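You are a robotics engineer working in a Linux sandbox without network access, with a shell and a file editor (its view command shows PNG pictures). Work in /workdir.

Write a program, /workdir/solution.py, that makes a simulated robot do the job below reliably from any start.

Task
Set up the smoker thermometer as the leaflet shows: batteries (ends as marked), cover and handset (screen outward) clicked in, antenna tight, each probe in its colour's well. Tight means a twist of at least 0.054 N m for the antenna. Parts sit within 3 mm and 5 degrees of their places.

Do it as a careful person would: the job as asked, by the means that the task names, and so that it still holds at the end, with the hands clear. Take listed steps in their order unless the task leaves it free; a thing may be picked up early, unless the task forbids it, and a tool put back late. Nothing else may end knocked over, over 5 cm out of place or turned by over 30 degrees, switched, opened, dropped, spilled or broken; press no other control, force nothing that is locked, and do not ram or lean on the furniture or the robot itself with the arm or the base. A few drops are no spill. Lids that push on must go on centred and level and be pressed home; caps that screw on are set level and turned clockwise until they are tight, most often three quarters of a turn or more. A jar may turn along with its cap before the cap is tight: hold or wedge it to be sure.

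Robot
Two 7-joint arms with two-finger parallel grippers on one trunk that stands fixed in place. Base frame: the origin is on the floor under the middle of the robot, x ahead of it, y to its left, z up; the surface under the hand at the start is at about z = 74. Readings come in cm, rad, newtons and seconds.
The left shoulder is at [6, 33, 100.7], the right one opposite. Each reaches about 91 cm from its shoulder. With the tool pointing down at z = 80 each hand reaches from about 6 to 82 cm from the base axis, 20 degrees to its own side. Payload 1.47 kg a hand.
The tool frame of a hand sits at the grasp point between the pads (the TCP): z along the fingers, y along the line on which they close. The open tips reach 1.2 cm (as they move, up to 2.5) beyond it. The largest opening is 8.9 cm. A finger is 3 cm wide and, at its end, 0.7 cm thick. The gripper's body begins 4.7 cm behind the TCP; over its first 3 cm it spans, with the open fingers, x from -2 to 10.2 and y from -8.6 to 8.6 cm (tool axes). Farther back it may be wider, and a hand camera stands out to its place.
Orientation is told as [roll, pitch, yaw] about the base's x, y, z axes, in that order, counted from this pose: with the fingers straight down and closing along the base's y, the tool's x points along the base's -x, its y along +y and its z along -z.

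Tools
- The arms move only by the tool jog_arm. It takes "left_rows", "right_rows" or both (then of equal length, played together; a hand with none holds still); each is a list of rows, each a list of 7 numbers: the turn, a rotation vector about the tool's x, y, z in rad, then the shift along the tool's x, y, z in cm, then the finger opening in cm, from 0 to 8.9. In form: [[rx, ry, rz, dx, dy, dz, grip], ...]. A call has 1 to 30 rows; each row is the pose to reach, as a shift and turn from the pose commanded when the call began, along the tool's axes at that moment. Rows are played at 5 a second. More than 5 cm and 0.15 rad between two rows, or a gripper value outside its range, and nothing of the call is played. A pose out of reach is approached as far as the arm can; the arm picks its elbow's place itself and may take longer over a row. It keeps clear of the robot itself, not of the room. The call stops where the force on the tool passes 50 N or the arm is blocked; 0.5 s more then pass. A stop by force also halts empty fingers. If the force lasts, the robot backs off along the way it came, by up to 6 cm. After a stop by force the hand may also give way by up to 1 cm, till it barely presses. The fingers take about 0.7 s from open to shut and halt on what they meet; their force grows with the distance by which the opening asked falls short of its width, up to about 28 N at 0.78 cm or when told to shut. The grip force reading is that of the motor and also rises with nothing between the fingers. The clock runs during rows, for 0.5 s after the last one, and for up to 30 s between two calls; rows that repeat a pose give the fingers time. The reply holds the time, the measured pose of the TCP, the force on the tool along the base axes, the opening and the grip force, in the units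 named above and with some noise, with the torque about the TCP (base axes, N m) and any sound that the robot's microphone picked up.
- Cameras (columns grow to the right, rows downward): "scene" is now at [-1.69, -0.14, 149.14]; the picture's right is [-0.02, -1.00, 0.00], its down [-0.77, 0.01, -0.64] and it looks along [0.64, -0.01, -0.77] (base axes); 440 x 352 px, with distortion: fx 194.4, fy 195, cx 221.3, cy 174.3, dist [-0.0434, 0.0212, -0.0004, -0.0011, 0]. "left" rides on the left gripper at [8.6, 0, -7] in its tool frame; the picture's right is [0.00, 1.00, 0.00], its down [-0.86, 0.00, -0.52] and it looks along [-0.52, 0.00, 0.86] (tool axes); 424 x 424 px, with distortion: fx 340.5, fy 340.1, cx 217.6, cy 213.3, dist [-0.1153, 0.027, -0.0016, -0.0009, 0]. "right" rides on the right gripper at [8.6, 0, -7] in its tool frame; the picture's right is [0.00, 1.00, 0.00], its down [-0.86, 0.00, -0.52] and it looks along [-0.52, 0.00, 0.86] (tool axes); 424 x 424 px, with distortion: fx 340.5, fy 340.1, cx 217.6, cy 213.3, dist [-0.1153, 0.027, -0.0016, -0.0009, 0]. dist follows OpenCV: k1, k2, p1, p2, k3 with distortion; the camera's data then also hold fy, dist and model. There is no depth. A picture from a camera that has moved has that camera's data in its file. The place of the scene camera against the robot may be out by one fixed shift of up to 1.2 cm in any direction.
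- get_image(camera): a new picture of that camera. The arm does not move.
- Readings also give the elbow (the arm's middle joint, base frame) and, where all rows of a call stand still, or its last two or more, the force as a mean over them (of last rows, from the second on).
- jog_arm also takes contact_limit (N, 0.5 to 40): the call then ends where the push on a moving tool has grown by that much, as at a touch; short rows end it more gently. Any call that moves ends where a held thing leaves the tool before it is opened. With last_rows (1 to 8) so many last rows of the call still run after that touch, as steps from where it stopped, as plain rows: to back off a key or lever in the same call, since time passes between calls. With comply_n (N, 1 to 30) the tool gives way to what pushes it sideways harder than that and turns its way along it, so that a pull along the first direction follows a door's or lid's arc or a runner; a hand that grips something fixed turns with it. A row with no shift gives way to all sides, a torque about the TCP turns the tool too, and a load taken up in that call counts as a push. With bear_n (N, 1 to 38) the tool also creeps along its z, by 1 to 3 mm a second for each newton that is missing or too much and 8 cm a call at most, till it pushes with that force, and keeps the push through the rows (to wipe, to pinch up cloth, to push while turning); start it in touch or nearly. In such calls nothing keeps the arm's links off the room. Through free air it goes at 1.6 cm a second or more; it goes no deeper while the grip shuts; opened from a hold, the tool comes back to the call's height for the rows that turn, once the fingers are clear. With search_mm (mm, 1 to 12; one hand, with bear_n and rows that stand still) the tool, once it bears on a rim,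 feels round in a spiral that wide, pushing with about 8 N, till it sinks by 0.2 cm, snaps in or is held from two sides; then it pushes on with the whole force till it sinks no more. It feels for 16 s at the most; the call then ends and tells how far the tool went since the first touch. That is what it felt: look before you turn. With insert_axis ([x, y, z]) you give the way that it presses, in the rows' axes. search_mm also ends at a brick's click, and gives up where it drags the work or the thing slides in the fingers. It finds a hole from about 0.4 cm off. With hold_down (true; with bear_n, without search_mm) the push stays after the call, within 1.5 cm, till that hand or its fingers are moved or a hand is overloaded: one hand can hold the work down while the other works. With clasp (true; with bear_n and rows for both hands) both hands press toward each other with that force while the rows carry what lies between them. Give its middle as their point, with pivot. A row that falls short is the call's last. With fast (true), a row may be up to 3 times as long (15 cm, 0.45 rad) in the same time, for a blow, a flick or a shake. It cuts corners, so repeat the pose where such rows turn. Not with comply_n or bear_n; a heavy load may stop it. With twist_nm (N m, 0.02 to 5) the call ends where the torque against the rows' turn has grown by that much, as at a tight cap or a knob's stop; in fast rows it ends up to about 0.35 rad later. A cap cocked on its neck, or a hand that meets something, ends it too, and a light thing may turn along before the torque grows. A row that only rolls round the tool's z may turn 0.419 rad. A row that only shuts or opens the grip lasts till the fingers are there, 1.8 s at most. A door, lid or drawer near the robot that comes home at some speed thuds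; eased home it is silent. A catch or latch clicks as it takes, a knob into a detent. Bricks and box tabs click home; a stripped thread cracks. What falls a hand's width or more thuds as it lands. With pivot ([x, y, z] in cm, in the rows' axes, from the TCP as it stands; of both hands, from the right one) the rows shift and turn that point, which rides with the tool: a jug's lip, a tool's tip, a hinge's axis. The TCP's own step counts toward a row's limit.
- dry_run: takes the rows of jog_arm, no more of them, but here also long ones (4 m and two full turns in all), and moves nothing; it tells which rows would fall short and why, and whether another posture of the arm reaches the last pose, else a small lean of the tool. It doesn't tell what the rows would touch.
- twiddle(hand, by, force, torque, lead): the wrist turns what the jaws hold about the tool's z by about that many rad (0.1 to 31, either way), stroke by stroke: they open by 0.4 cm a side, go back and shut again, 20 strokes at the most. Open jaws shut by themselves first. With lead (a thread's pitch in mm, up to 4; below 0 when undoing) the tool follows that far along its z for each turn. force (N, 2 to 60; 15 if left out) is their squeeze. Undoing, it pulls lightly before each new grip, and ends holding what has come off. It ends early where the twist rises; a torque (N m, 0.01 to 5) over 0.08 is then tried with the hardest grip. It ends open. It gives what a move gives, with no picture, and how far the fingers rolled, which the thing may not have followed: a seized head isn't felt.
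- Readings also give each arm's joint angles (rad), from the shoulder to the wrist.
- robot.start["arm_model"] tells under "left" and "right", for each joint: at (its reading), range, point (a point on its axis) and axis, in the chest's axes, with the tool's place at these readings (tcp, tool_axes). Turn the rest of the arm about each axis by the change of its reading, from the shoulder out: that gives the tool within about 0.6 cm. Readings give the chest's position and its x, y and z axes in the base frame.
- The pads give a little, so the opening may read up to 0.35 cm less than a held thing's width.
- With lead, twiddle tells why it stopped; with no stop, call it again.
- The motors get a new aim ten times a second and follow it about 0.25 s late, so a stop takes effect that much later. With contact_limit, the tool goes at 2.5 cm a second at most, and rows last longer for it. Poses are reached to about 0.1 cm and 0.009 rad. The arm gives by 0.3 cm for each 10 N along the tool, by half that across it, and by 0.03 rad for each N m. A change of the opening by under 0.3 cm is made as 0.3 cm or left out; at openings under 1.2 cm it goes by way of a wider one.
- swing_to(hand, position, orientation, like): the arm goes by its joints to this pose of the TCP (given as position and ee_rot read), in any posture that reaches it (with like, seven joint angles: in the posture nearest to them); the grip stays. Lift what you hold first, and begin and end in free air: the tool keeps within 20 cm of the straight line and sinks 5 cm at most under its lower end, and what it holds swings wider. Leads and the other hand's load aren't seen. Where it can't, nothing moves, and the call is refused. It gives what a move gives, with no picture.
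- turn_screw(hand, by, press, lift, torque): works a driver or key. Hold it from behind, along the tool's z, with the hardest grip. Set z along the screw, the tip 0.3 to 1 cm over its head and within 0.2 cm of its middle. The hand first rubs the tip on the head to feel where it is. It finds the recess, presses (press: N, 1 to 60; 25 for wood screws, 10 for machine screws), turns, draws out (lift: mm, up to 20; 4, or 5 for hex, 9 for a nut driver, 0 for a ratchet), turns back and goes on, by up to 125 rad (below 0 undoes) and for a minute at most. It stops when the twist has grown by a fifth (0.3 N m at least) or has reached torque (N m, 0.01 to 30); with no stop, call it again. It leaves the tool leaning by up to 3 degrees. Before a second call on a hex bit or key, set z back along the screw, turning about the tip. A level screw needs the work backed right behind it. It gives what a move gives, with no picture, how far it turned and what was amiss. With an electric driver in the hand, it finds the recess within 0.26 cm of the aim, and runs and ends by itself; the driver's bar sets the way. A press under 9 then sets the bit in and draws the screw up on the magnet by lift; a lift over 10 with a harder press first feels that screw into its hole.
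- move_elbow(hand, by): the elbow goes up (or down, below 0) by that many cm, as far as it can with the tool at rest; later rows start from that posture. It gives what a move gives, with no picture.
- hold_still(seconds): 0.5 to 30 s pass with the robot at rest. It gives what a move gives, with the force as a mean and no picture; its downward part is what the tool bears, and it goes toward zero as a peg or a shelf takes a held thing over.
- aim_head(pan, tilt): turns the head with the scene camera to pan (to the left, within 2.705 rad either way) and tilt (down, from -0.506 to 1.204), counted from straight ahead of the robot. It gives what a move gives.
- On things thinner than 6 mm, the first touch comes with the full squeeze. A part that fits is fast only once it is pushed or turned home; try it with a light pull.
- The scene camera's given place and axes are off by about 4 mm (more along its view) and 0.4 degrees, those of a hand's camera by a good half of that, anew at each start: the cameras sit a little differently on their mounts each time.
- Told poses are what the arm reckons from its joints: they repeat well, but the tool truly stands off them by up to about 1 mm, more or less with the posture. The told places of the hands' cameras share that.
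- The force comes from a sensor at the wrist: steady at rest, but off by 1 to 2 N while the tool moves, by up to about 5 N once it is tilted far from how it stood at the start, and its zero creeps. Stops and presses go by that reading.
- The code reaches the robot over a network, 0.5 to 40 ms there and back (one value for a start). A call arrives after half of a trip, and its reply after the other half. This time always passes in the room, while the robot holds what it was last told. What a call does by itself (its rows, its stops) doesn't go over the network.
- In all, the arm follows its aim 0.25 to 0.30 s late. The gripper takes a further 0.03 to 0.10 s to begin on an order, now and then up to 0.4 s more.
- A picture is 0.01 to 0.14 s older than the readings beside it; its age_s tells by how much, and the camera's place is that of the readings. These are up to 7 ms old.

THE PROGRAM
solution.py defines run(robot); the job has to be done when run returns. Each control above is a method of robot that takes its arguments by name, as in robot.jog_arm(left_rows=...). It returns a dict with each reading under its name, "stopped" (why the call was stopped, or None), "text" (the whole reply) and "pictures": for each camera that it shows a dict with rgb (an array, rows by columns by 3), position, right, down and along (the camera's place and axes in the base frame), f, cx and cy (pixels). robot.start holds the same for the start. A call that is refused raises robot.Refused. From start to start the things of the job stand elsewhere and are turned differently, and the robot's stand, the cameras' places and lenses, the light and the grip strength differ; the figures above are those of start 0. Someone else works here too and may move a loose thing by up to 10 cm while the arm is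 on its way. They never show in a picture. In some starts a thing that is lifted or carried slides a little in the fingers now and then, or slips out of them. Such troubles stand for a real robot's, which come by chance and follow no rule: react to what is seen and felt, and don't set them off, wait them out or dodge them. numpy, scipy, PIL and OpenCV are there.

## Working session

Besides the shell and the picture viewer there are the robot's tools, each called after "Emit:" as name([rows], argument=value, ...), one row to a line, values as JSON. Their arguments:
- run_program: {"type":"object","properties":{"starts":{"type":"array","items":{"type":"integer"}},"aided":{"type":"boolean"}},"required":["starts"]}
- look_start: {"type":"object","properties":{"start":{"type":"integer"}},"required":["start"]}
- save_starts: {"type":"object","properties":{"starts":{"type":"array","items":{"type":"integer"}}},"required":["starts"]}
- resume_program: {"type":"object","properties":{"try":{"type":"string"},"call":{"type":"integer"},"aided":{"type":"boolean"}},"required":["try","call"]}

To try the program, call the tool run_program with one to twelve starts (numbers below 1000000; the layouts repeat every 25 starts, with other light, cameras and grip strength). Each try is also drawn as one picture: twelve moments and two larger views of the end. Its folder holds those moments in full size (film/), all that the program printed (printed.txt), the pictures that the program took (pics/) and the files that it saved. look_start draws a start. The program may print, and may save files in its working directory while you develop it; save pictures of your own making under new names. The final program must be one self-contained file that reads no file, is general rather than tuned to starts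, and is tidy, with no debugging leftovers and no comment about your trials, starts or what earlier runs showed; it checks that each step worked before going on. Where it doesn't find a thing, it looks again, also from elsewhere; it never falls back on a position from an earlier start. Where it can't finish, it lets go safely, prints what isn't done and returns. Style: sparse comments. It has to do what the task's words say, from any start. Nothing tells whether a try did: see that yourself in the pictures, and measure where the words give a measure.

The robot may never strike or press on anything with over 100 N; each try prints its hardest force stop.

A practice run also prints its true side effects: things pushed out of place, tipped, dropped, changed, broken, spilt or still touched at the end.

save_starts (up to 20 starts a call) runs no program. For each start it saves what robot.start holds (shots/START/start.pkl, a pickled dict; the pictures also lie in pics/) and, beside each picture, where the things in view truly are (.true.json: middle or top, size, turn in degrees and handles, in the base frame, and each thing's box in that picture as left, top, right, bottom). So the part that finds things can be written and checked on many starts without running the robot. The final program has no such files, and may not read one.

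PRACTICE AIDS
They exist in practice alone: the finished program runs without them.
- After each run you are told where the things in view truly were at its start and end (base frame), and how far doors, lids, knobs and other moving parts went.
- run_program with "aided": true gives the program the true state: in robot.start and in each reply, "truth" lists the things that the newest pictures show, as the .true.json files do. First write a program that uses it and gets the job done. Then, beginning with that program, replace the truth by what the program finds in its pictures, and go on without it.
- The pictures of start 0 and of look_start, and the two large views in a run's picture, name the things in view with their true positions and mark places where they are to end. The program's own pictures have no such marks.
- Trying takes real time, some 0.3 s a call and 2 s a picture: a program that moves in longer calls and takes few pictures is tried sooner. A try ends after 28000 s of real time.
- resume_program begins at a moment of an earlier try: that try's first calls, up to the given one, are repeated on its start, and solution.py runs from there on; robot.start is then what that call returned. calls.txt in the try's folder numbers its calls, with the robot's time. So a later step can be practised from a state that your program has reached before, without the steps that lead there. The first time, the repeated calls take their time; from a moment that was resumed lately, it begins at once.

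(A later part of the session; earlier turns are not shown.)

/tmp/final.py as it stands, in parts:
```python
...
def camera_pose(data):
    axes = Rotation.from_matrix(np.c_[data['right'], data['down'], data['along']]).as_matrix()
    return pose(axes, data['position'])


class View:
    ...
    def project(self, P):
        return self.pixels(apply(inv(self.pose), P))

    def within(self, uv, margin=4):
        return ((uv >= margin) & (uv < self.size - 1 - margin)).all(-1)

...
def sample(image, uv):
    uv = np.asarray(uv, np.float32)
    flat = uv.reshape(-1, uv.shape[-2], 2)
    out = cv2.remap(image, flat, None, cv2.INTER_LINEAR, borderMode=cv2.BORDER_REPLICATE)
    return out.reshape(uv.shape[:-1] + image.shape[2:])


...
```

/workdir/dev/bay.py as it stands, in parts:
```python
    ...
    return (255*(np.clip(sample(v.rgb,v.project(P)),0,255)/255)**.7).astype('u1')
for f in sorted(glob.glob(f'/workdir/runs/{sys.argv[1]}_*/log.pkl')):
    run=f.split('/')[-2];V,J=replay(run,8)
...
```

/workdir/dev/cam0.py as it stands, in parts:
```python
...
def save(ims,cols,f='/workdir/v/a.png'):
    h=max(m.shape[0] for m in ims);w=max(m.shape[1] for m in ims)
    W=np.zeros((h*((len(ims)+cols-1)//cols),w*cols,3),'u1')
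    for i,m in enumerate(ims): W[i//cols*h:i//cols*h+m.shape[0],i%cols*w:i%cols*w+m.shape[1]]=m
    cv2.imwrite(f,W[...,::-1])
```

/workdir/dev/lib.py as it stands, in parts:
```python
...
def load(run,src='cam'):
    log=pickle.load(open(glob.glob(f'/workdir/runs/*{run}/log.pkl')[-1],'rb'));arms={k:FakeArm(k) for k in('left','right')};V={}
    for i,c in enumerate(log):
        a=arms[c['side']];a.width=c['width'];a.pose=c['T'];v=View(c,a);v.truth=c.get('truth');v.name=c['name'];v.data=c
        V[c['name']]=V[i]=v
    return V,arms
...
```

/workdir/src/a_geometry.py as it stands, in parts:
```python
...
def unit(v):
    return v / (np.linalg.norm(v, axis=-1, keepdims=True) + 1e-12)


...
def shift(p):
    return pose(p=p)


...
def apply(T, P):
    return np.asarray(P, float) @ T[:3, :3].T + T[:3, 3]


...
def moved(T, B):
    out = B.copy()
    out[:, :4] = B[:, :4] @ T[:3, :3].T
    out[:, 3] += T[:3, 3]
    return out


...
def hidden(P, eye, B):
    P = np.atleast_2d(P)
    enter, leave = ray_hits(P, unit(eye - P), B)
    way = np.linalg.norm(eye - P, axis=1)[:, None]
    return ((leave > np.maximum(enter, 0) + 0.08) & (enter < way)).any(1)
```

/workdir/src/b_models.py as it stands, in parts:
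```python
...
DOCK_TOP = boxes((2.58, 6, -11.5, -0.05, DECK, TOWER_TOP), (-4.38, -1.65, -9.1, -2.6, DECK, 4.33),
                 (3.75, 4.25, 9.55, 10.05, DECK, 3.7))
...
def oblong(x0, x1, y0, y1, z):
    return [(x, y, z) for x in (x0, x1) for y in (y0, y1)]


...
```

View /workdir/runs/051_start404/film.png

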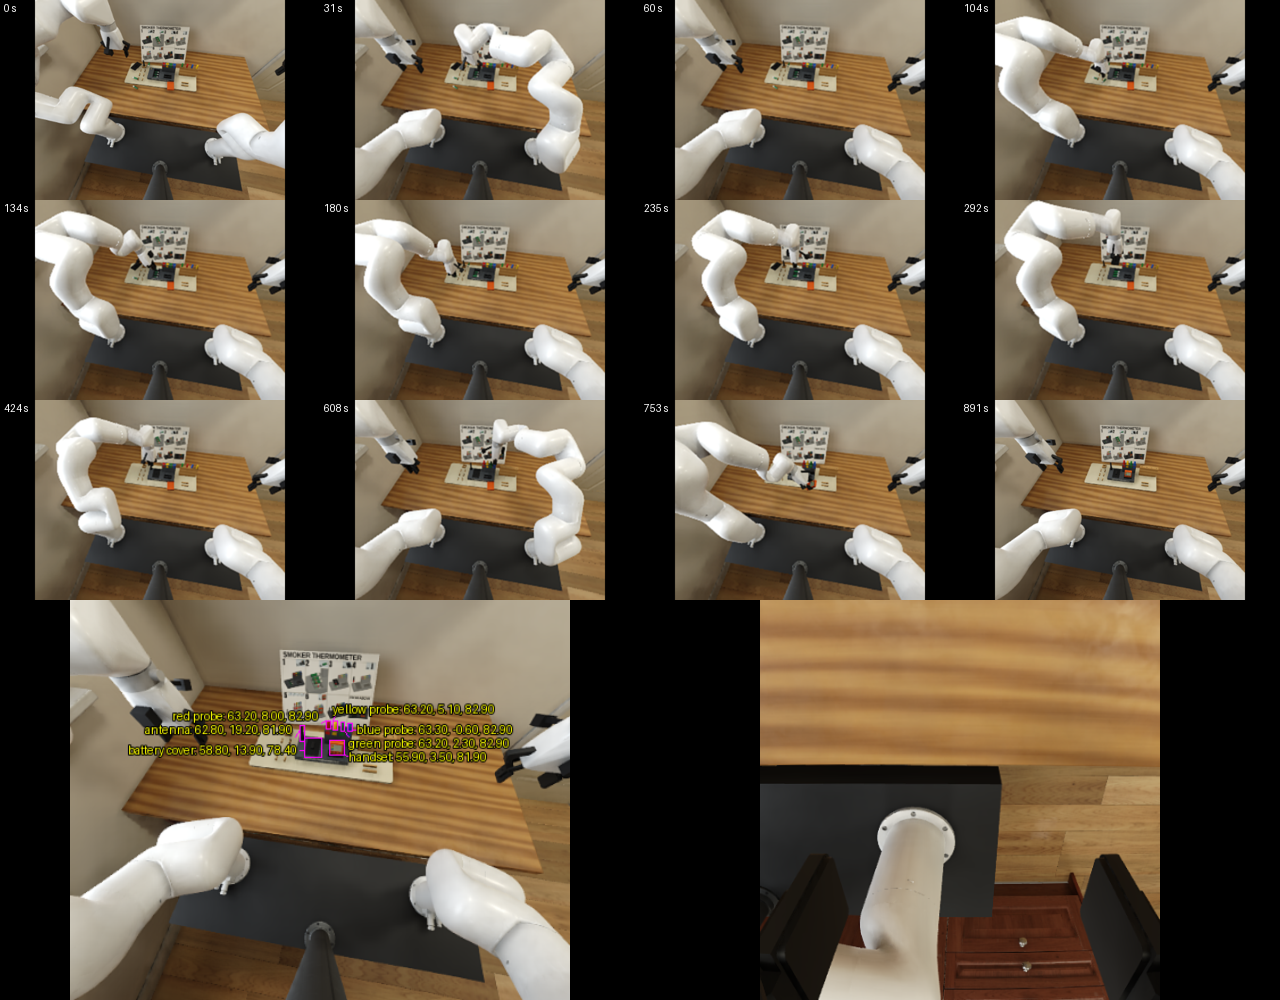

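```bash
cd /workdir/dev && cat > bay2.py <<'E'
"""final-build check from a try's own pictures: marks | filled bay | handset front"""
from lib import *
import json
class Cam(View):
    def __init__(s,f):
        d=json.load(open(f));s.raw=cv2.imread(f[:-4]+'png')[...,::-1].astype('f4');s.P=camera_pose(d)
        s.size=np.array([424,424]);s.focal=np.array([d['f'],d['fy']]);s.centre=np.array([d['cx'],d['cy']]);s.dist=np.array(d['dist'])
    pose=property(lambda s:s.P);rgb=property(lambda s:s.raw)
def rect(v,P): return (255*(np.clip(sample(v.rgb,v.project(P)),0,255)/255)**.7).astype('u1')
def dock_of(layout):
    for f in glob.glob(f'/workdir/shots/{layout}/**/*.true.json',recursive=True):
        d=json.load(open(f))
        for t in (d if isinstance(d,list) else d.get('things',d.get('truth',[]))):
            if t['name']=='antenna': return shift([t['centre'][0]-8.5,t['centre'][1]-17.5,75.2])
ims=[]
for run in sorted(glob.glob(f'/workdir/runs/{sys.argv[1]}_*')):
    n=int(run.split('start')[1]);D=dock_of(n%25)
    V=[Cam(f) for f in sorted(glob.glob(run+'/pics/*.json')) if 'scene' not in f and 'true' not in f and '/000_' not in f]
    xs,ys=np.meshgrid(np.linspace(5.2,-5.2,166),np.linspace(8,1,112),indexing='ij')
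    bay=lambda z:apply(D,np.stack([xs,ys,0*xs+z],-1))
    def q(v):
        P=apply(D,oblong(-3.5,3.5,2.5,6.5,2.9));e=v.pose[:3,3];s=unit(P.mean(0)-e);uv=v.project(P)
        ok=v.within(uv)&~hidden(P,e,moved(D,DOCK_TOP))&((uv[:,1]<270)|(abs(uv[:,0]-215)<110))
        return ok.mean()*2-s[2]-np.linalg.norm(P.mean(0)-e)/100
    def green(v):
        m=rect(v,bay(2.3)).astype(float);return ((m[...,1]>1.15*m[...,0])&(m[...,1]>1.08*m[...,2])).mean()
    a=max(V[1:7],key=q)
    c=[v for v in V[8:] if q(v)>2 and green(v)>.12 and np.linalg.norm(v.pose[:3,3]-D[:3,3])>20]
    b=max(c[-3:],key=green)
    zs,ys2=np.meshgrid(np.linspace(11.2,2.6,166),np.linspace(-2.2,-9.5,140),indexing='ij')
    F=apply(D,np.stack([0*zs-3.9,ys2,zs],-1))
    h=max(V[-8:],key=lambda v:unit(F[83,70]-v.pose[:3,3])[0]+v.within(v.project(F[::80,::69].reshape(-1,3))).mean())
    m=np.hstack([rect(a,bay(1.2)),rect(b,bay(2.3)),rect(h,F),np.zeros((166,14,3),'u1')]).copy()
    cv2.putText(m,str(n),(3,12),0,.45,(0,255,255),1);ims.append(np.vstack([m,np.zeros((8,m.shape[1],3),'u1')]))
save(ims,3)
E
rm -f ../v/a.png; python bay2.py 051
```

```text
(no output)
```

View /workdir/v/a.png

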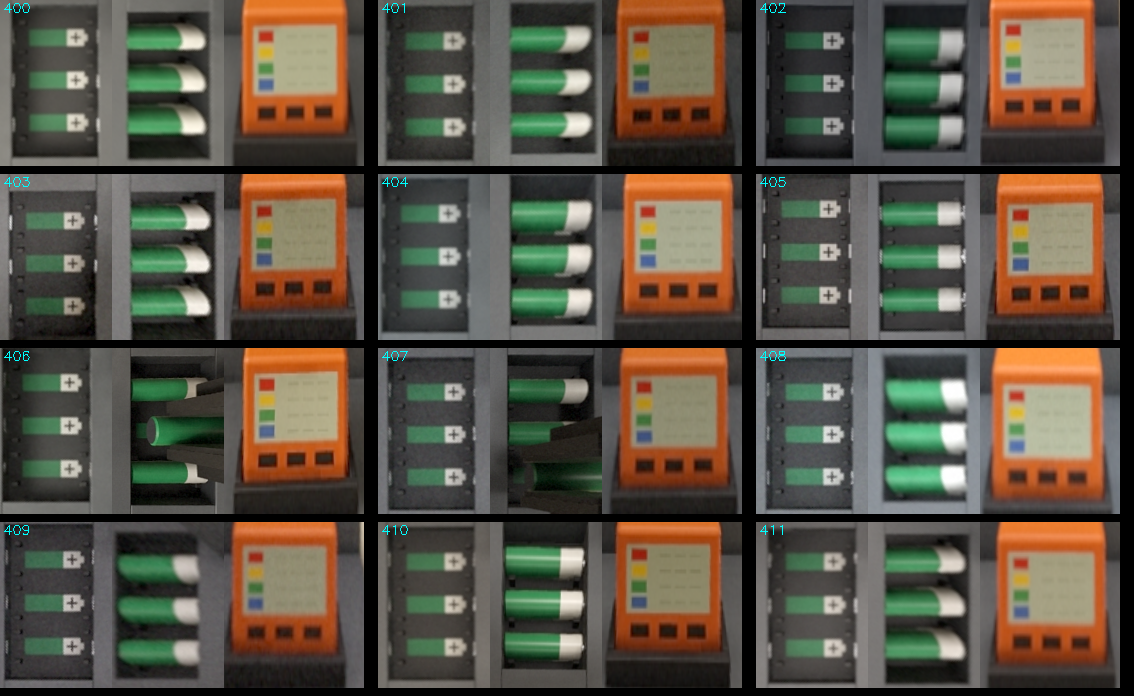

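Emit:
run_program(starts=[412,413,414,415,416,417,418,419,420,421,422,423])

```text
start 412: the program ran to its end; ended at 678 s after 388 calls; force stops 0; side effects: none; picture: runs/052_start412/film.png
truly, at the start (base frame, cm): green probe middle [63.7, -7.0, 81.6], turned -90.0 degrees; battery middle [64.6, 37.7, 75.9], turned -88.0 degrees; battery middle [70.4, 34.6, 75.9], turned 116.0 degrees; battery middle [70.6, 8.2, 75.9], turned -95.0 degrees; battery cover middle [56.1, 40.6, 76.3], turned 124.0 degrees; antenna middle [67.7, 27.0, 79.1], turned -90.0 degrees; handset middle [47.3, 0.0, 76.1], turned 165.0 degrees; thermometer dock middle [59.2, 9.5, 80.4], turned -90.0 degrees
truly, at the end (base frame, cm): red probe middle [63.0, 8.3, 82.9], turned -87.0 degrees; yellow probe middle [63.2, 5.5, 82.9], turned -7.0 degrees; green probe middle [63.3, 2.6, 82.9], turned -87.0 degrees; blue probe middle [63.4, -0.3, 82.9], turned -77.0 degrees; battery cover middle [58.4, 14.1, 78.4], turned 93.0 degrees; antenna middle [62.2, 19.5, 81.9], turned -115.0 degrees; handset middle [55.9, 3.6, 81.9], turned -87.0 degrees
the cover is not where it was; trying again

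start 413: the program ran to its end; ended at 671 s after 360 calls; force stops 0; side effects: none; picture: runs/052_start413/film.png
truly, at the start (base frame, cm): red probe middle [63.7, -16.0, 81.6], turned -90.0 degrees; yellow probe middle [63.7, -24.0, 81.6], turned -90.0 degrees; green probe middle [63.7, -12.0, 81.6], turned -90.0 degrees; blue probe middle [63.7, -20.0, 81.6], turned -90.0 degrees; battery middle [49.7, 23.1, 75.9], turned -18.0 degrees; battery cover middle [52.2, 31.8, 76.3], turned 105.0 degrees; antenna middle [67.7, 22.0, 79.1], turned -90.0 degrees; handset middle [55.1, -20.2, 79.1], turned -147.0 degrees; thermometer dock middle [59.2, 4.5, 80.4], turned -90.0 degrees; cream prep board middle [59.2, 4.5, 79.2], turned -90.0 degrees
truly, at the end (base frame, cm): red probe middle [62.9, 3.4, 82.9], turned -87.0 degrees; yellow probe middle [63.1, 0.5, 82.9], turned -177.0 degrees; green probe middle [63.2, -2.4, 82.9], turned -88.0 degrees; blue probe middle [63.3, -5.3, 82.9], turned -87.0 degrees; battery cover middle [58.4, 9.1, 78.4], turned -88.0 degrees; antenna middle [62.2, 14.6, 81.9], turned -102.0 degrees; handset middle [55.8, -1.3, 81.9], turned -87.0 degrees

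start 414: the program ran to its end; ended at 816 s after 482 calls; force stops 0; side effects: none; picture: runs/052_start414/film.png
truly, at the start (base frame, cm): red probe middle [68.7, -26.0, 81.6], turned -90.0 degrees; yellow probe middle [68.7, -34.0, 81.6], turned -90.0 degrees; green probe middle [68.7, -22.0, 81.6], turned -90.0 degrees; blue probe middle [68.7, -30.0, 81.6], turned -90.0 degrees; battery middle [61.3, 11.6, 75.9], turned -13.0 degrees; battery middle [55.2, 19.0, 75.9], turned 41.0 degrees; battery middle [67.1, 12.0, 76.3], turned -90.0 degrees; battery cover middle [64.2, 24.7, 75.8], turned -164.0 degrees; antenna middle [72.7, 12.0, 79.1], turned -90.0 degrees; handset middle [58.6, -33.1, 76.1], turned -99.0 degrees; thermometer dock middle [64.2, -5.5, 80.4], turned -90.0 degrees; cream prep board middle [64.2, -5.5, 79.2], turned -90.0 degrees
truly, at the end (base frame, cm): red probe middle [68.2, -6.7, 82.9], turned -89.0 degrees; yellow probe middle [68.3, -9.6, 82.9], turned 0.0 degrees; green probe middle [68.3, -12.5, 82.9], turned -76.0 degrees; blue probe middle [68.3, -15.4, 82.9], turned -74.0 degrees; battery cover middle [64.0, -0.8, 78.4], turned -90.0 degrees; antenna middle [68.0, 4.5, 81.9], turned -93.0 degrees; handset middle [61.0, -11.1, 81.9], turned -90.0 degrees
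the fingers missed the battery; trying again
the battery slipped; trying again
the cover slipped; trying again
the blue probe slipped; trying again

start 415: the program ran to its end; ended at 745 s after 409 calls; force stops 0; side effects: none; picture: runs/052_start415/film.png
truly, at the start (base frame, cm): red probe middle [63.7, -21.0, 81.6], turned -90.0 degrees; yellow probe middle [63.7, -29.0, 81.6], turned -90.0 degrees; green probe middle [63.7, -17.0, 81.6], turned -90.0 degrees; blue probe middle [63.7, -25.0, 81.6], turned -90.0 degrees; battery middle [49.4, 15.9, 75.9], turned -135.0 degrees; battery middle [65.4, 27.8, 75.9], turned -164.0 degrees; battery middle [64.8, 16.6, 75.9], turned -90.0 degrees; battery cover middle [54.3, 28.8, 76.3], turned -61.0 degrees; antenna middle [67.7, 17.0, 79.1], turned -90.0 degrees; handset middle [54.8, -15.4, 76.1], turned -104.0 degrees; thermometer dock middle [59.2, -0.5, 80.4], turned -90.0 degrees; cream prep board middle [59.2, -0.5, 79.2], turned -90.0 degrees
truly, at the end (base frame, cm): red probe middle [63.3, -1.7, 82.9], turned -89.0 degrees; yellow probe middle [63.4, -4.7, 82.9], turned -169.0 degrees; green probe middle [63.4, -7.6, 82.9], turned -99.0 degrees; blue probe middle [63.6, -10.5, 82.9], turned -89.0 degrees; battery cover middle [58.8, 4.0, 78.4], turned -89.0 degrees; antenna middle [62.6, 9.4, 81.9], turned -89.0 degrees; handset middle [56.1, -6.4, 81.9], turned -88.0 degrees

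start 416: the program ran to its end; ended at 675 s after 363 calls; force stops 0; side effects: none; picture: runs/052_start416/film.png
truly, at the start (base frame, cm): red probe middle [63.7, -16.0, 81.6], turned -90.0 degrees; yellow probe middle [63.7, -24.0, 81.6], turned -90.0 degrees; green probe middle [63.7, -12.0, 81.6], turned -90.0 degrees; blue probe middle [63.7, -20.0, 81.6], turned -90.0 degrees; battery middle [47.7, 22.2, 75.9], turned 36.0 degrees; battery middle [57.1, 22.0, 76.3], turned 90.0 degrees; battery middle [67.3, 27.2, 75.9], turned 93.0 degrees; battery cover middle [56.4, 32.9, 76.3], turned 71.0 degrees; antenna middle [67.7, 22.0, 79.1], turned -90.0 degrees; handset middle [46.6, -2.5, 76.0], turned 42.0 degrees; thermometer dock middle [59.2, 4.5, 80.4], turned -90.0 degrees; cream prep board middle [59.2, 4.5, 79.2], turned -90.0 degrees
truly, at the end (base frame, cm): red probe middle [62.7, 3.2, 82.9], turned -89.0 degrees; yellow probe middle [62.8, 0.3, 82.9], turned 1.0 degrees; green probe middle [62.9, -2.6, 82.9], turned -89.0 degrees; blue probe middle [62.8, -5.5, 82.9], turned -89.0 degrees; battery cover middle [58.3, 9.0, 78.4], turned 91.0 degrees; antenna middle [62.3, 14.3, 81.9], turned -90.0 degrees; handset middle [55.5, -1.4, 81.9], turned -90.0 degrees

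start 417: the program ran to its end; ended at 682 s after 381 calls; force stops 0; side effects: none; picture: runs/052_start417/film.png
truly, at the start (base frame, cm): red probe middle [63.7, -26.0, 81.6], turned -90.0 degrees; yellow probe middle [63.7, -34.0, 81.6], turned -90.0 degrees; green probe middle [63.7, -22.0, 81.6], turned -90.0 degrees; blue probe middle [63.7, -30.0, 81.6], turned -90.0 degrees; battery middle [59.5, 19.9, 75.9], turned -90.0 degrees; battery middle [58.8, 28.8, 74.7], turned -174.0 degrees; battery middle [62.1, 12.0, 76.3], turned -90.0 degrees; battery cover middle [69.0, 20.7, 76.3], turned -174.0 degrees; antenna middle [67.7, 12.0, 79.1], turned -90.0 degrees; handset middle [50.4, -33.2, 76.1], turned 48.0 degrees; thermometer dock middle [59.2, -5.5, 80.4], turned -90.0 degrees; cream prep board middle [59.2, -5.5, 79.2], turned -90.0 degrees
truly, at the end (base frame, cm): red probe middle [63.1, -6.8, 82.9], turned -90.0 degrees; yellow probe middle [63.2, -9.6, 82.9], turned -179.0 degrees; green probe middle [63.1, -12.5, 82.9], turned -88.0 degrees; blue probe middle [63.2, -15.4, 82.9], turned -89.0 degrees; battery cover middle [58.8, -0.9, 78.4], turned -90.0 degrees; antenna middle [62.8, 4.4, 81.9], turned -91.0 degrees; handset middle [55.8, -11.1, 81.9], turned -90.0 degrees
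the battery is not where it was; trying again

start 418: the program ran to its end; ended at 652 s after 369 calls; force stops 0; side effects: none; picture: runs/052_start418/film.png
truly, at the start (base frame, cm): red probe middle [63.7, -11.0, 81.6], turned -90.0 degrees; blue probe middle [63.7, -15.0, 81.6], turned -90.0 degrees; battery middle [41.7, 29.3, 74.7], turned -140.0 degrees; battery middle [48.8, 33.5, 75.9], turned 140.0 degrees; battery cover middle [63.9, 36.0, 76.3], turned -94.0 degrees; antenna middle [67.7, 27.0, 79.1], turned -90.0 degrees; handset middle [47.2, -18.0, 76.1], turned -18.0 degrees; thermometer dock middle [59.2, 9.5, 80.4], turned -90.0 degrees; cream prep board middle [59.2, 9.5, 79.2], turned -90.0 degrees
truly, at the end (base frame, cm): red probe middle [63.5, 8.1, 82.9], turned -90.0 degrees; yellow probe middle [63.5, 5.3, 82.9], turned -10.0 degrees; green probe middle [63.5, 2.4, 82.9], turned -90.0 degrees; blue probe middle [63.5, -0.5, 82.9], turned -80.0 degrees; battery cover middle [59.2, 14.0, 78.4], turned 90.0 degrees; antenna middle [63.2, 19.3, 81.9], turned -90.0 degrees; handset middle [56.2, 3.7, 81.9], turned -89.0 degrees

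start 419: the program ran to its end; ended at 533 s after 262 calls; force stops 0; side effects: none; picture: runs/052_start419/film.png
truly, at the start (base frame, cm): battery middle [55.2, 23.1, 75.9], turned -19.0 degrees; battery middle [62.1, 17.0, 76.3], turned 90.0 degrees; battery middle [77.0, -3.0, 74.7], turned 91.0 degrees; battery cover middle [69.9, 25.6, 76.3], turned 44.0 degrees; antenna middle [72.7, 17.0, 79.1], turned -90.0 degrees; handset middle [53.6, -2.2, 76.1], turned 13.0 degrees; thermometer dock middle [64.2, -0.5, 80.4], turned -90.0 degrees; cream prep board middle [64.2, -0.5, 79.2], turned -90.0 degrees
truly, at the end (base frame, cm): red probe middle [68.7, -21.0, 81.6], turned -90.0 degrees; yellow probe middle [68.7, -29.0, 81.6], turned -90.0 degrees; green probe middle [68.7, -17.0, 81.6], turned -90.0 degrees; blue probe middle [68.7, -25.0, 81.6], turned -90.0 degrees; battery middle [66.9, 4.0, 77.1], turned -90.0 degrees; battery middle [61.5, 4.0, 77.1], turned -89.0 degrees; battery middle [77.0, -7.0, 74.7], turned 89.0 degrees; battery cover middle [69.9, 25.6, 76.3], turned 44.0 degrees; antenna middle [72.7, 17.0, 79.1], turned -90.0 degrees; handset middle [53.6, -2.2, 76.1], turned 13.0 degrees
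the battery is not where it was; trying again
the battery is not where it was; trying again
the battery is not where it was; trying again
the battery is not where it was; trying again
the battery is not where it was; trying again
the battery is not where it was; trying again
the battery is not where it was; trying again
the battery is not where it was; trying again
Stopped: the battery is not where it was. Not done: battery, cover, antenna, red probe, yellow probe, green probe, blue probe, handset.

start 420: the program ran to its end; ended at 677 s after 371 calls; force stops 0; side effects: none; picture: runs/052_start420/film.png
truly, at the start (base frame, cm): red probe middle [68.7, -11.0, 81.6], turned -90.0 degrees; yellow probe middle [68.7, -19.0, 81.6], turned -90.0 degrees; green probe middle [68.7, -7.0, 81.6], turned -90.0 degrees; blue probe middle [68.7, -15.0, 81.6], turned -90.0 degrees; battery middle [53.7, 36.7, 75.9], turned -38.0 degrees; battery middle [54.2, 22.5, 75.9], turned 111.0 degrees; battery middle [65.0, 30.7, 75.9], turned 2.0 degrees; battery cover middle [76.6, 37.5, 75.7], turned -66.0 degrees; antenna middle [72.7, 27.0, 79.1], turned -90.0 degrees; handset middle [52.7, -10.3, 76.1], turned 0.0 degrees
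truly, at the end (base frame, cm): red probe middle [68.0, 8.4, 82.9], turned -80.0 degrees; yellow probe middle [68.0, 5.5, 82.9], turned -31.0 degrees; green probe middle [67.9, 2.6, 82.9], turned -91.0 degrees; blue probe middle [67.9, -0.3, 82.9], turned -91.0 degrees; battery cover middle [63.7, 14.3, 78.4], turned -91.0 degrees; antenna middle [67.8, 19.5, 81.9], turned -90.0 degrees; handset middle [60.6, 4.1, 81.9], turned -91.0 degrees

start 421: the program ran to its end; ended at 658 s after 369 calls; force stops 0; side effects: none; picture: runs/052_start421/film.png
truly, at the start (base frame, cm): red probe middle [68.7, -11.0, 81.6], turned -90.0 degrees; yellow probe middle [68.7, -19.0, 81.6], turned -90.0 degrees; green probe middle [68.7, -7.0, 81.6], turned -90.0 degrees; blue probe middle [68.7, -15.0, 81.6], turned -90.0 degrees; battery middle [52.9, 27.1, 75.9], turned -123.0 degrees; battery middle [62.1, 27.0, 76.3], turned 90.0 degrees; battery middle [74.7, 23.3, 75.9], turned 20.0 degrees; battery cover middle [58.4, 40.7, 75.7], turned -12.0 degrees; antenna middle [72.7, 27.0, 79.1], turned -90.0 degrees; handset middle [51.7, -3.0, 76.0], turned 47.0 degrees
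truly, at the end (base frame, cm): red probe middle [68.5, 8.1, 82.9], turned -88.0 degrees; yellow probe middle [68.5, 5.2, 82.9], turned -20.0 degrees; green probe middle [68.5, 2.4, 82.9], turned -89.0 degrees; blue probe middle [68.4, -0.5, 82.9], turned -90.0 degrees; battery cover middle [64.1, 14.0, 78.4], turned 91.0 degrees; antenna middle [68.0, 19.3, 81.9], turned -89.0 degrees; handset middle [61.2, 3.7, 81.9], turned -89.0 degrees

start 422: the program ran to its end; ended at 704 s after 392 calls; force stops 0; side effects: none; picture: runs/052_start422/film.png
truly, at the start (base frame, cm): battery middle [50.7, 7.3, 75.9], turned -177.0 degrees; battery middle [51.1, 16.7, 75.9], turned 120.0 degrees; battery middle [62.1, 7.0, 76.3], turned -90.0 degrees; battery cover middle [65.9, 17.7, 75.9], turned 10.0 degrees; antenna middle [67.7, 7.0, 79.1], turned -90.0 degrees; handset middle [48.9, -39.6, 76.1], turned 114.0 degrees
truly, at the end (base frame, cm): red probe middle [63.5, -11.8, 82.9], turned -90.0 degrees; yellow probe middle [63.5, -14.8, 82.9], turned 180.0 degrees; green probe middle [63.5, -17.6, 82.9], turned -89.0 degrees; blue probe middle [63.5, -20.5, 82.9], turned -90.0 degrees; battery cover middle [59.1, -5.9, 78.4], turned 90.0 degrees; antenna middle [63.1, -0.6, 81.9], turned -90.0 degrees; handset middle [56.2, -16.2, 81.9], turned -90.0 degrees
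the battery did not click in; trying again

start 423: the program ran to its end; ended at 648 s after 364 calls; force stops 0; side effects: none; picture: runs/052_start423/film.png
truly, at the start (base frame, cm): yellow probe middle [63.7, -34.0, 81.6], turned -90.0 degrees; blue probe middle [63.7, -30.0, 81.6], turned -90.0 degrees; battery middle [48.4, 12.8, 75.9], turned 180.0 degrees; battery middle [55.7, 21.5, 75.9], turned 115.0 degrees; battery middle [68.8, 4.8, 75.9], turned -65.0 degrees; battery cover middle [69.4, 24.8, 75.8], turned 156.0 degrees; antenna middle [67.7, 12.0, 79.1], turned -90.0 degrees; handset middle [49.0, -10.8, 76.1], turned 169.0 degrees; thermometer dock middle [59.2, -5.5, 80.4], turned -90.0 degrees
truly, at the end (base frame, cm): red probe middle [63.3, -6.8, 82.9], turned -91.0 degrees; yellow probe middle [63.4, -9.8, 82.9], turned -180.0 degrees; green probe middle [63.4, -12.7, 82.9], turned -89.0 degrees; blue probe middle [63.5, -15.5, 82.9], turned -89.0 degrees; battery cover middle [59.1, -0.9, 78.4], turned -90.0 degrees; antenna middle [63.1, 4.4, 81.9], turned -78.0 degrees; handset middle [56.1, -11.3, 81.9], turned -89.0 degrees
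```

```bash
cd /workdir/dev && sed -i 's/b=max(c\[-3:\],key=green)/b=max(c[-2:],key=green)/; s/glob.glob(f.\/workdir\/runs\/{sys.argv\[1\]}_\*.)/sum((glob.glob(f"\/workdir\/runs\/{a}*") for a in sys.argv[1:]),[])/' bay2.py && rm -f ../v/a.png; python bay2.py 051_start406 051_start407 052; ls -la ../v/a.png
```

```text
-rw-r--r-- 1 agent agent 1218772 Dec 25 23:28 ../v/a.png
```

```bash
cd /workdir; ls; ls runs | tail -15; ls runs/052_start419 runs/052_start419/pics | head -80; cat runs/052_start419/printed.txt
```

```text
b.sh
dev
pics
runs
shots
solution.py
src
start0
tools_truth.py
tr.sh
v
051_start409
051_start410
051_start411
052_start412
052_start413
052_start414
052_start415
052_start416
052_start417
052_start418
052_start419
052_start420
052_start421
052_start422
052_start423
runs/052_start419:
calls.txt
film
film.png
pics
printed.txt
solution.py

runs/052_start419/pics:
000_left.json
000_left.png
000_right.json
000_right.png
000_scene.json
000_scene.png
004_left.json
004_left.png
006_left.json
006_left.png
009_left.json
009_left.png
012_left.json
012_left.png
016_right.json
016_right.png
018_right.json
018_right.png
021_right.json
021_right.png
023_right.json
023_right.png
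025_right.json
025_right.png
028_right.json
028_right.png
030_right.json
030_right.png
033_right.json
033_right.png
035_right.json
035_right.png
038_right.json
038_right.png
040_right.json
040_right.png
042_right.json
042_right.png
046_left.json
046_left.png
048_left.json
048_left.png
051_left.json
051_left.png
053_left.json
053_left.png
055_left.json
055_left.png
059_left.json
059_left.png
070_left.json
070_left.png
094_left.json
094_left.png
105_left.json
105_left.png
129_left.json
129_left.png
142_left.json
142_left.png
144_left.json
144_left.png
149_left.json
149_left.png
161_left.json
161_left.png
164_left.json
164_left.png
167_right.json
167_right.png
170_right.json
the battery is not where it was; trying again
the battery is not where it was; trying again
the battery is not where it was; trying again
the battery is not where it was; trying again
the battery is not where it was; trying again
the battery is not where it was; trying again
the battery is not where it was; trying again
the battery is not where it was; trying again
Stopped: the battery is not where it was. Not done: battery, cover, antenna, red probe, yellow probe, green probe, blue probe, handset.
```

View /workdir/v/a.png

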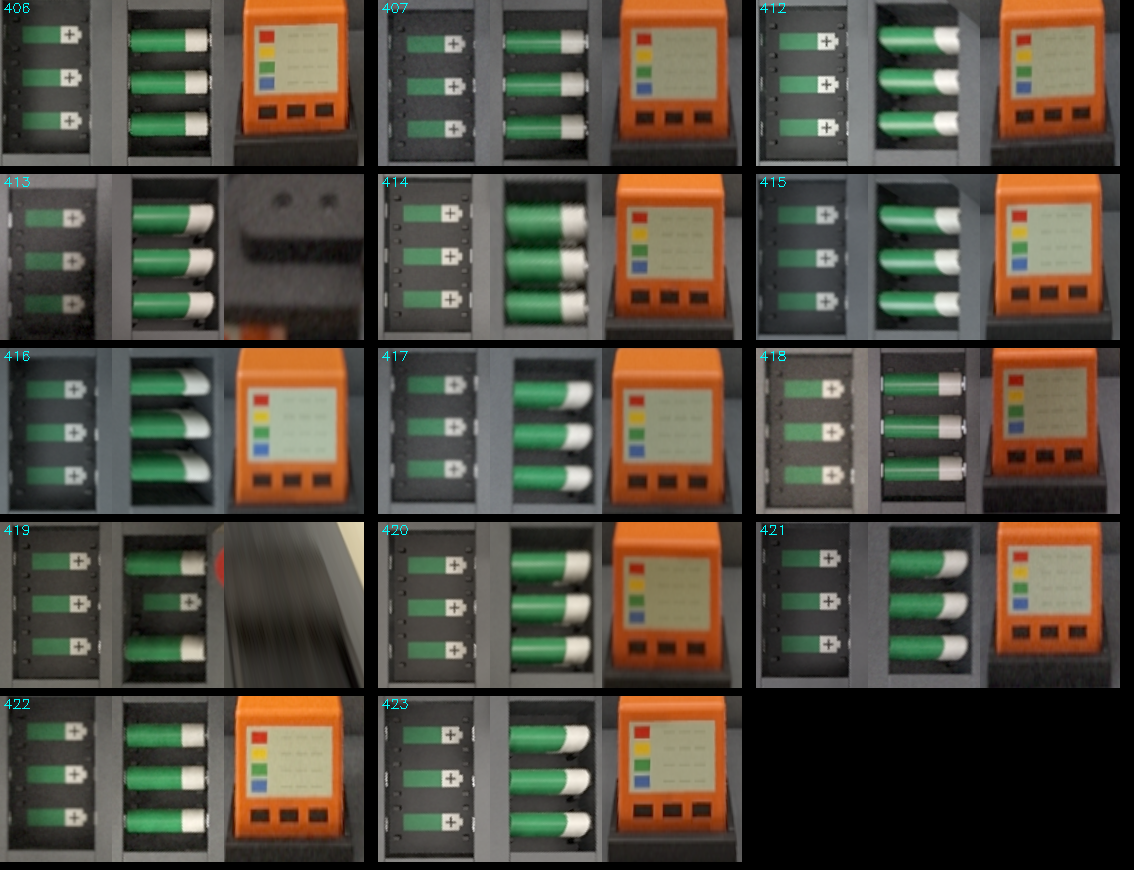

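```bash
cd /workdir; ls runs/052_start419/pics | grep png | tr '\n' ' '; echo; sed -n 130,260p runs/052_start419/calls.txt | cut -c1-170
```

```text
000_left.png 000_right.png 000_scene.png 004_left.png 006_left.png 009_left.png 012_left.png 016_right.png 018_right.png 021_right.png 023_right.png 025_right.png 028_right.png 030_right.png 033_right.png 035_right.png 038_right.png 040_right.png 042_right.png 046_left.png 048_left.png 051_left.png 053_left.png 055_left.png 059_left.png 070_left.png 094_left.png 105_left.png 129_left.png 142_left.png 144_left.png 149_left.png 161_left.png 164_left.png 167_right.png 170_right.png 175_left.png 180_left.png 182_left.png 184_left.png 188_right.png 193_left.png 198_left.png 200_left.png 202_left.png 204_left.png 208_right.png 210_right.png 214_left.png 220_left.png 222_left.png 224_left.png 227_right.png 232_left.png 237_left.png 239_left.png 241_left.png 245_right.png 249_left.png 255_left.png 257_left.png 259_left.png 262_right.png 267_left.png 272_left.png 274_left.png 276_left.png 279_right.png 284_left.png 289_left.png 291_left.png 293_left.png 296_right.png 301_left.png 
130 257.0 s jog_arm
131 259.4 s swing_to
132 261.1 s swing_to
133 263.2 s jog_arm
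134 263.2 s get_image
135 267.7 s swing_to
136 267.7 s get_image
137 275.8 s swing_to
138 279.5 s swing_to
139 279.5 s get_image
140 282.2 s swing_to
141 282.2 s get_image
142 299.0 s swing_to
143 300.1 s jog_arm
144 302.9 s swing_to
145 302.9 s get_image
146 304.8 s swing_to
147 307.4 s swing_to
148 308.5 s swing_to
149 310.7 s jog_arm
150 310.7 s get_image
151 313.2 s swing_to
152 313.2 s get_image
153 314.4 s swing_to
154 314.4 s get_image
155 316.9 s swing_to
156 320.5 s swing_to
157 320.5 s get_image
158 330.2 s swing_to
159 331.4 s jog_arm
160 334.1 s swing_to
161 334.1 s get_image
162 336.1 s swing_to
163 339.3 s swing_to
164 340.6 s swing_to
165 341.7 s jog_arm
166 341.7 s get_image
167 343.4 s swing_to
168 343.4 s get_image
169 344.6 s swing_to
170 344.6 s get_image
171 347.2 s swing_to
172 347.2 s get_image
173 354.9 s swing_to
174 358.5 s swing_to
175 358.5 s get_image
176 361.2 s swing_to
177 361.2 s get_image
178 369.5 s swing_to
179 370.6 s jog_arm
180 373.5 s swing_to
181 373.5 s get_image
182 375.6 s swing_to
183 378.8 s swing_to
184 379.9 s swing_to
185 381.0 s jog_arm
186 381.0 s get_image
187 383.6 s swing_to
188 383.6 s get_image
189 384.7 s swing_to
190 384.7 s get_image
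191 387.2 s swing_to
192 390.8 s swing_to
193 390.8 s get_image
194 399.6 s swing_to
195 401.0 s jog_arm
196 403.7 s swing_to
197 403.7 s get_image
198 405.7 s swing_to
199 408.9 s swing_to
200 410.0 s swing_to
201 411.1 s jog_arm
202 411.1 s get_image
203 413.6 s swing_to
204 413.6 s get_image
205 414.8 s swing_to
206 414.8 s get_image
207 417.3 s swing_to
208 420.9 s swing_to
209 420.9 s get_image
210 437.6 s swing_to
211 438.7 s jog_arm
212 441.4 s swing_to
213 441.4 s get_image
214 443.4 s swing_to
215 446.6 s swing_to
216 447.7 s swing_to
217 448.9 s jog_arm
218 448.9 s get_image
219 451.4 s swing_to
220 451.4 s get_image
221 452.5 s swing_to
222 452.5 s get_image
223 455.0 s swing_to
224 458.6 s swing_to
225 458.6 s get_image
226 467.6 s swing_to
227 468.9 s jog_arm
228 471.8 s swing_to
229 471.8 s get_image
230 472.9 s swing_to
231 475.4 s swing_to
232 476.5 s swing_to
233 477.6 s jog_arm
234 477.6 s get_image
235 480.2 s swing_to
236 480.2 s get_image
237 482.1 s swing_to
238 482.1 s get_image
239 484.8 s swing_to
240 488.4 s swing_to
241 488.4 s get_image
242 497.4 s swing_to
243 498.5 s jog_arm
244 502.1 s swing_to
245 502.1 s get_image
246 503.2 s swing_to
247 505.7 s swing_to
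248 506.8 s swing_to
249 507.9 s jog_arm
250 507.9 s get_image
251 510.4 s swing_to
252 510.4 s get_image
253 511.7 s swing_to
254 511.7 s get_image
255 514.4 s swing_to
256 517.9 s swing_to
257 517.9 s get_image
258 526.7 s swing_to
259 527.9 s jog_arm
260 530.6 s swing_to
```

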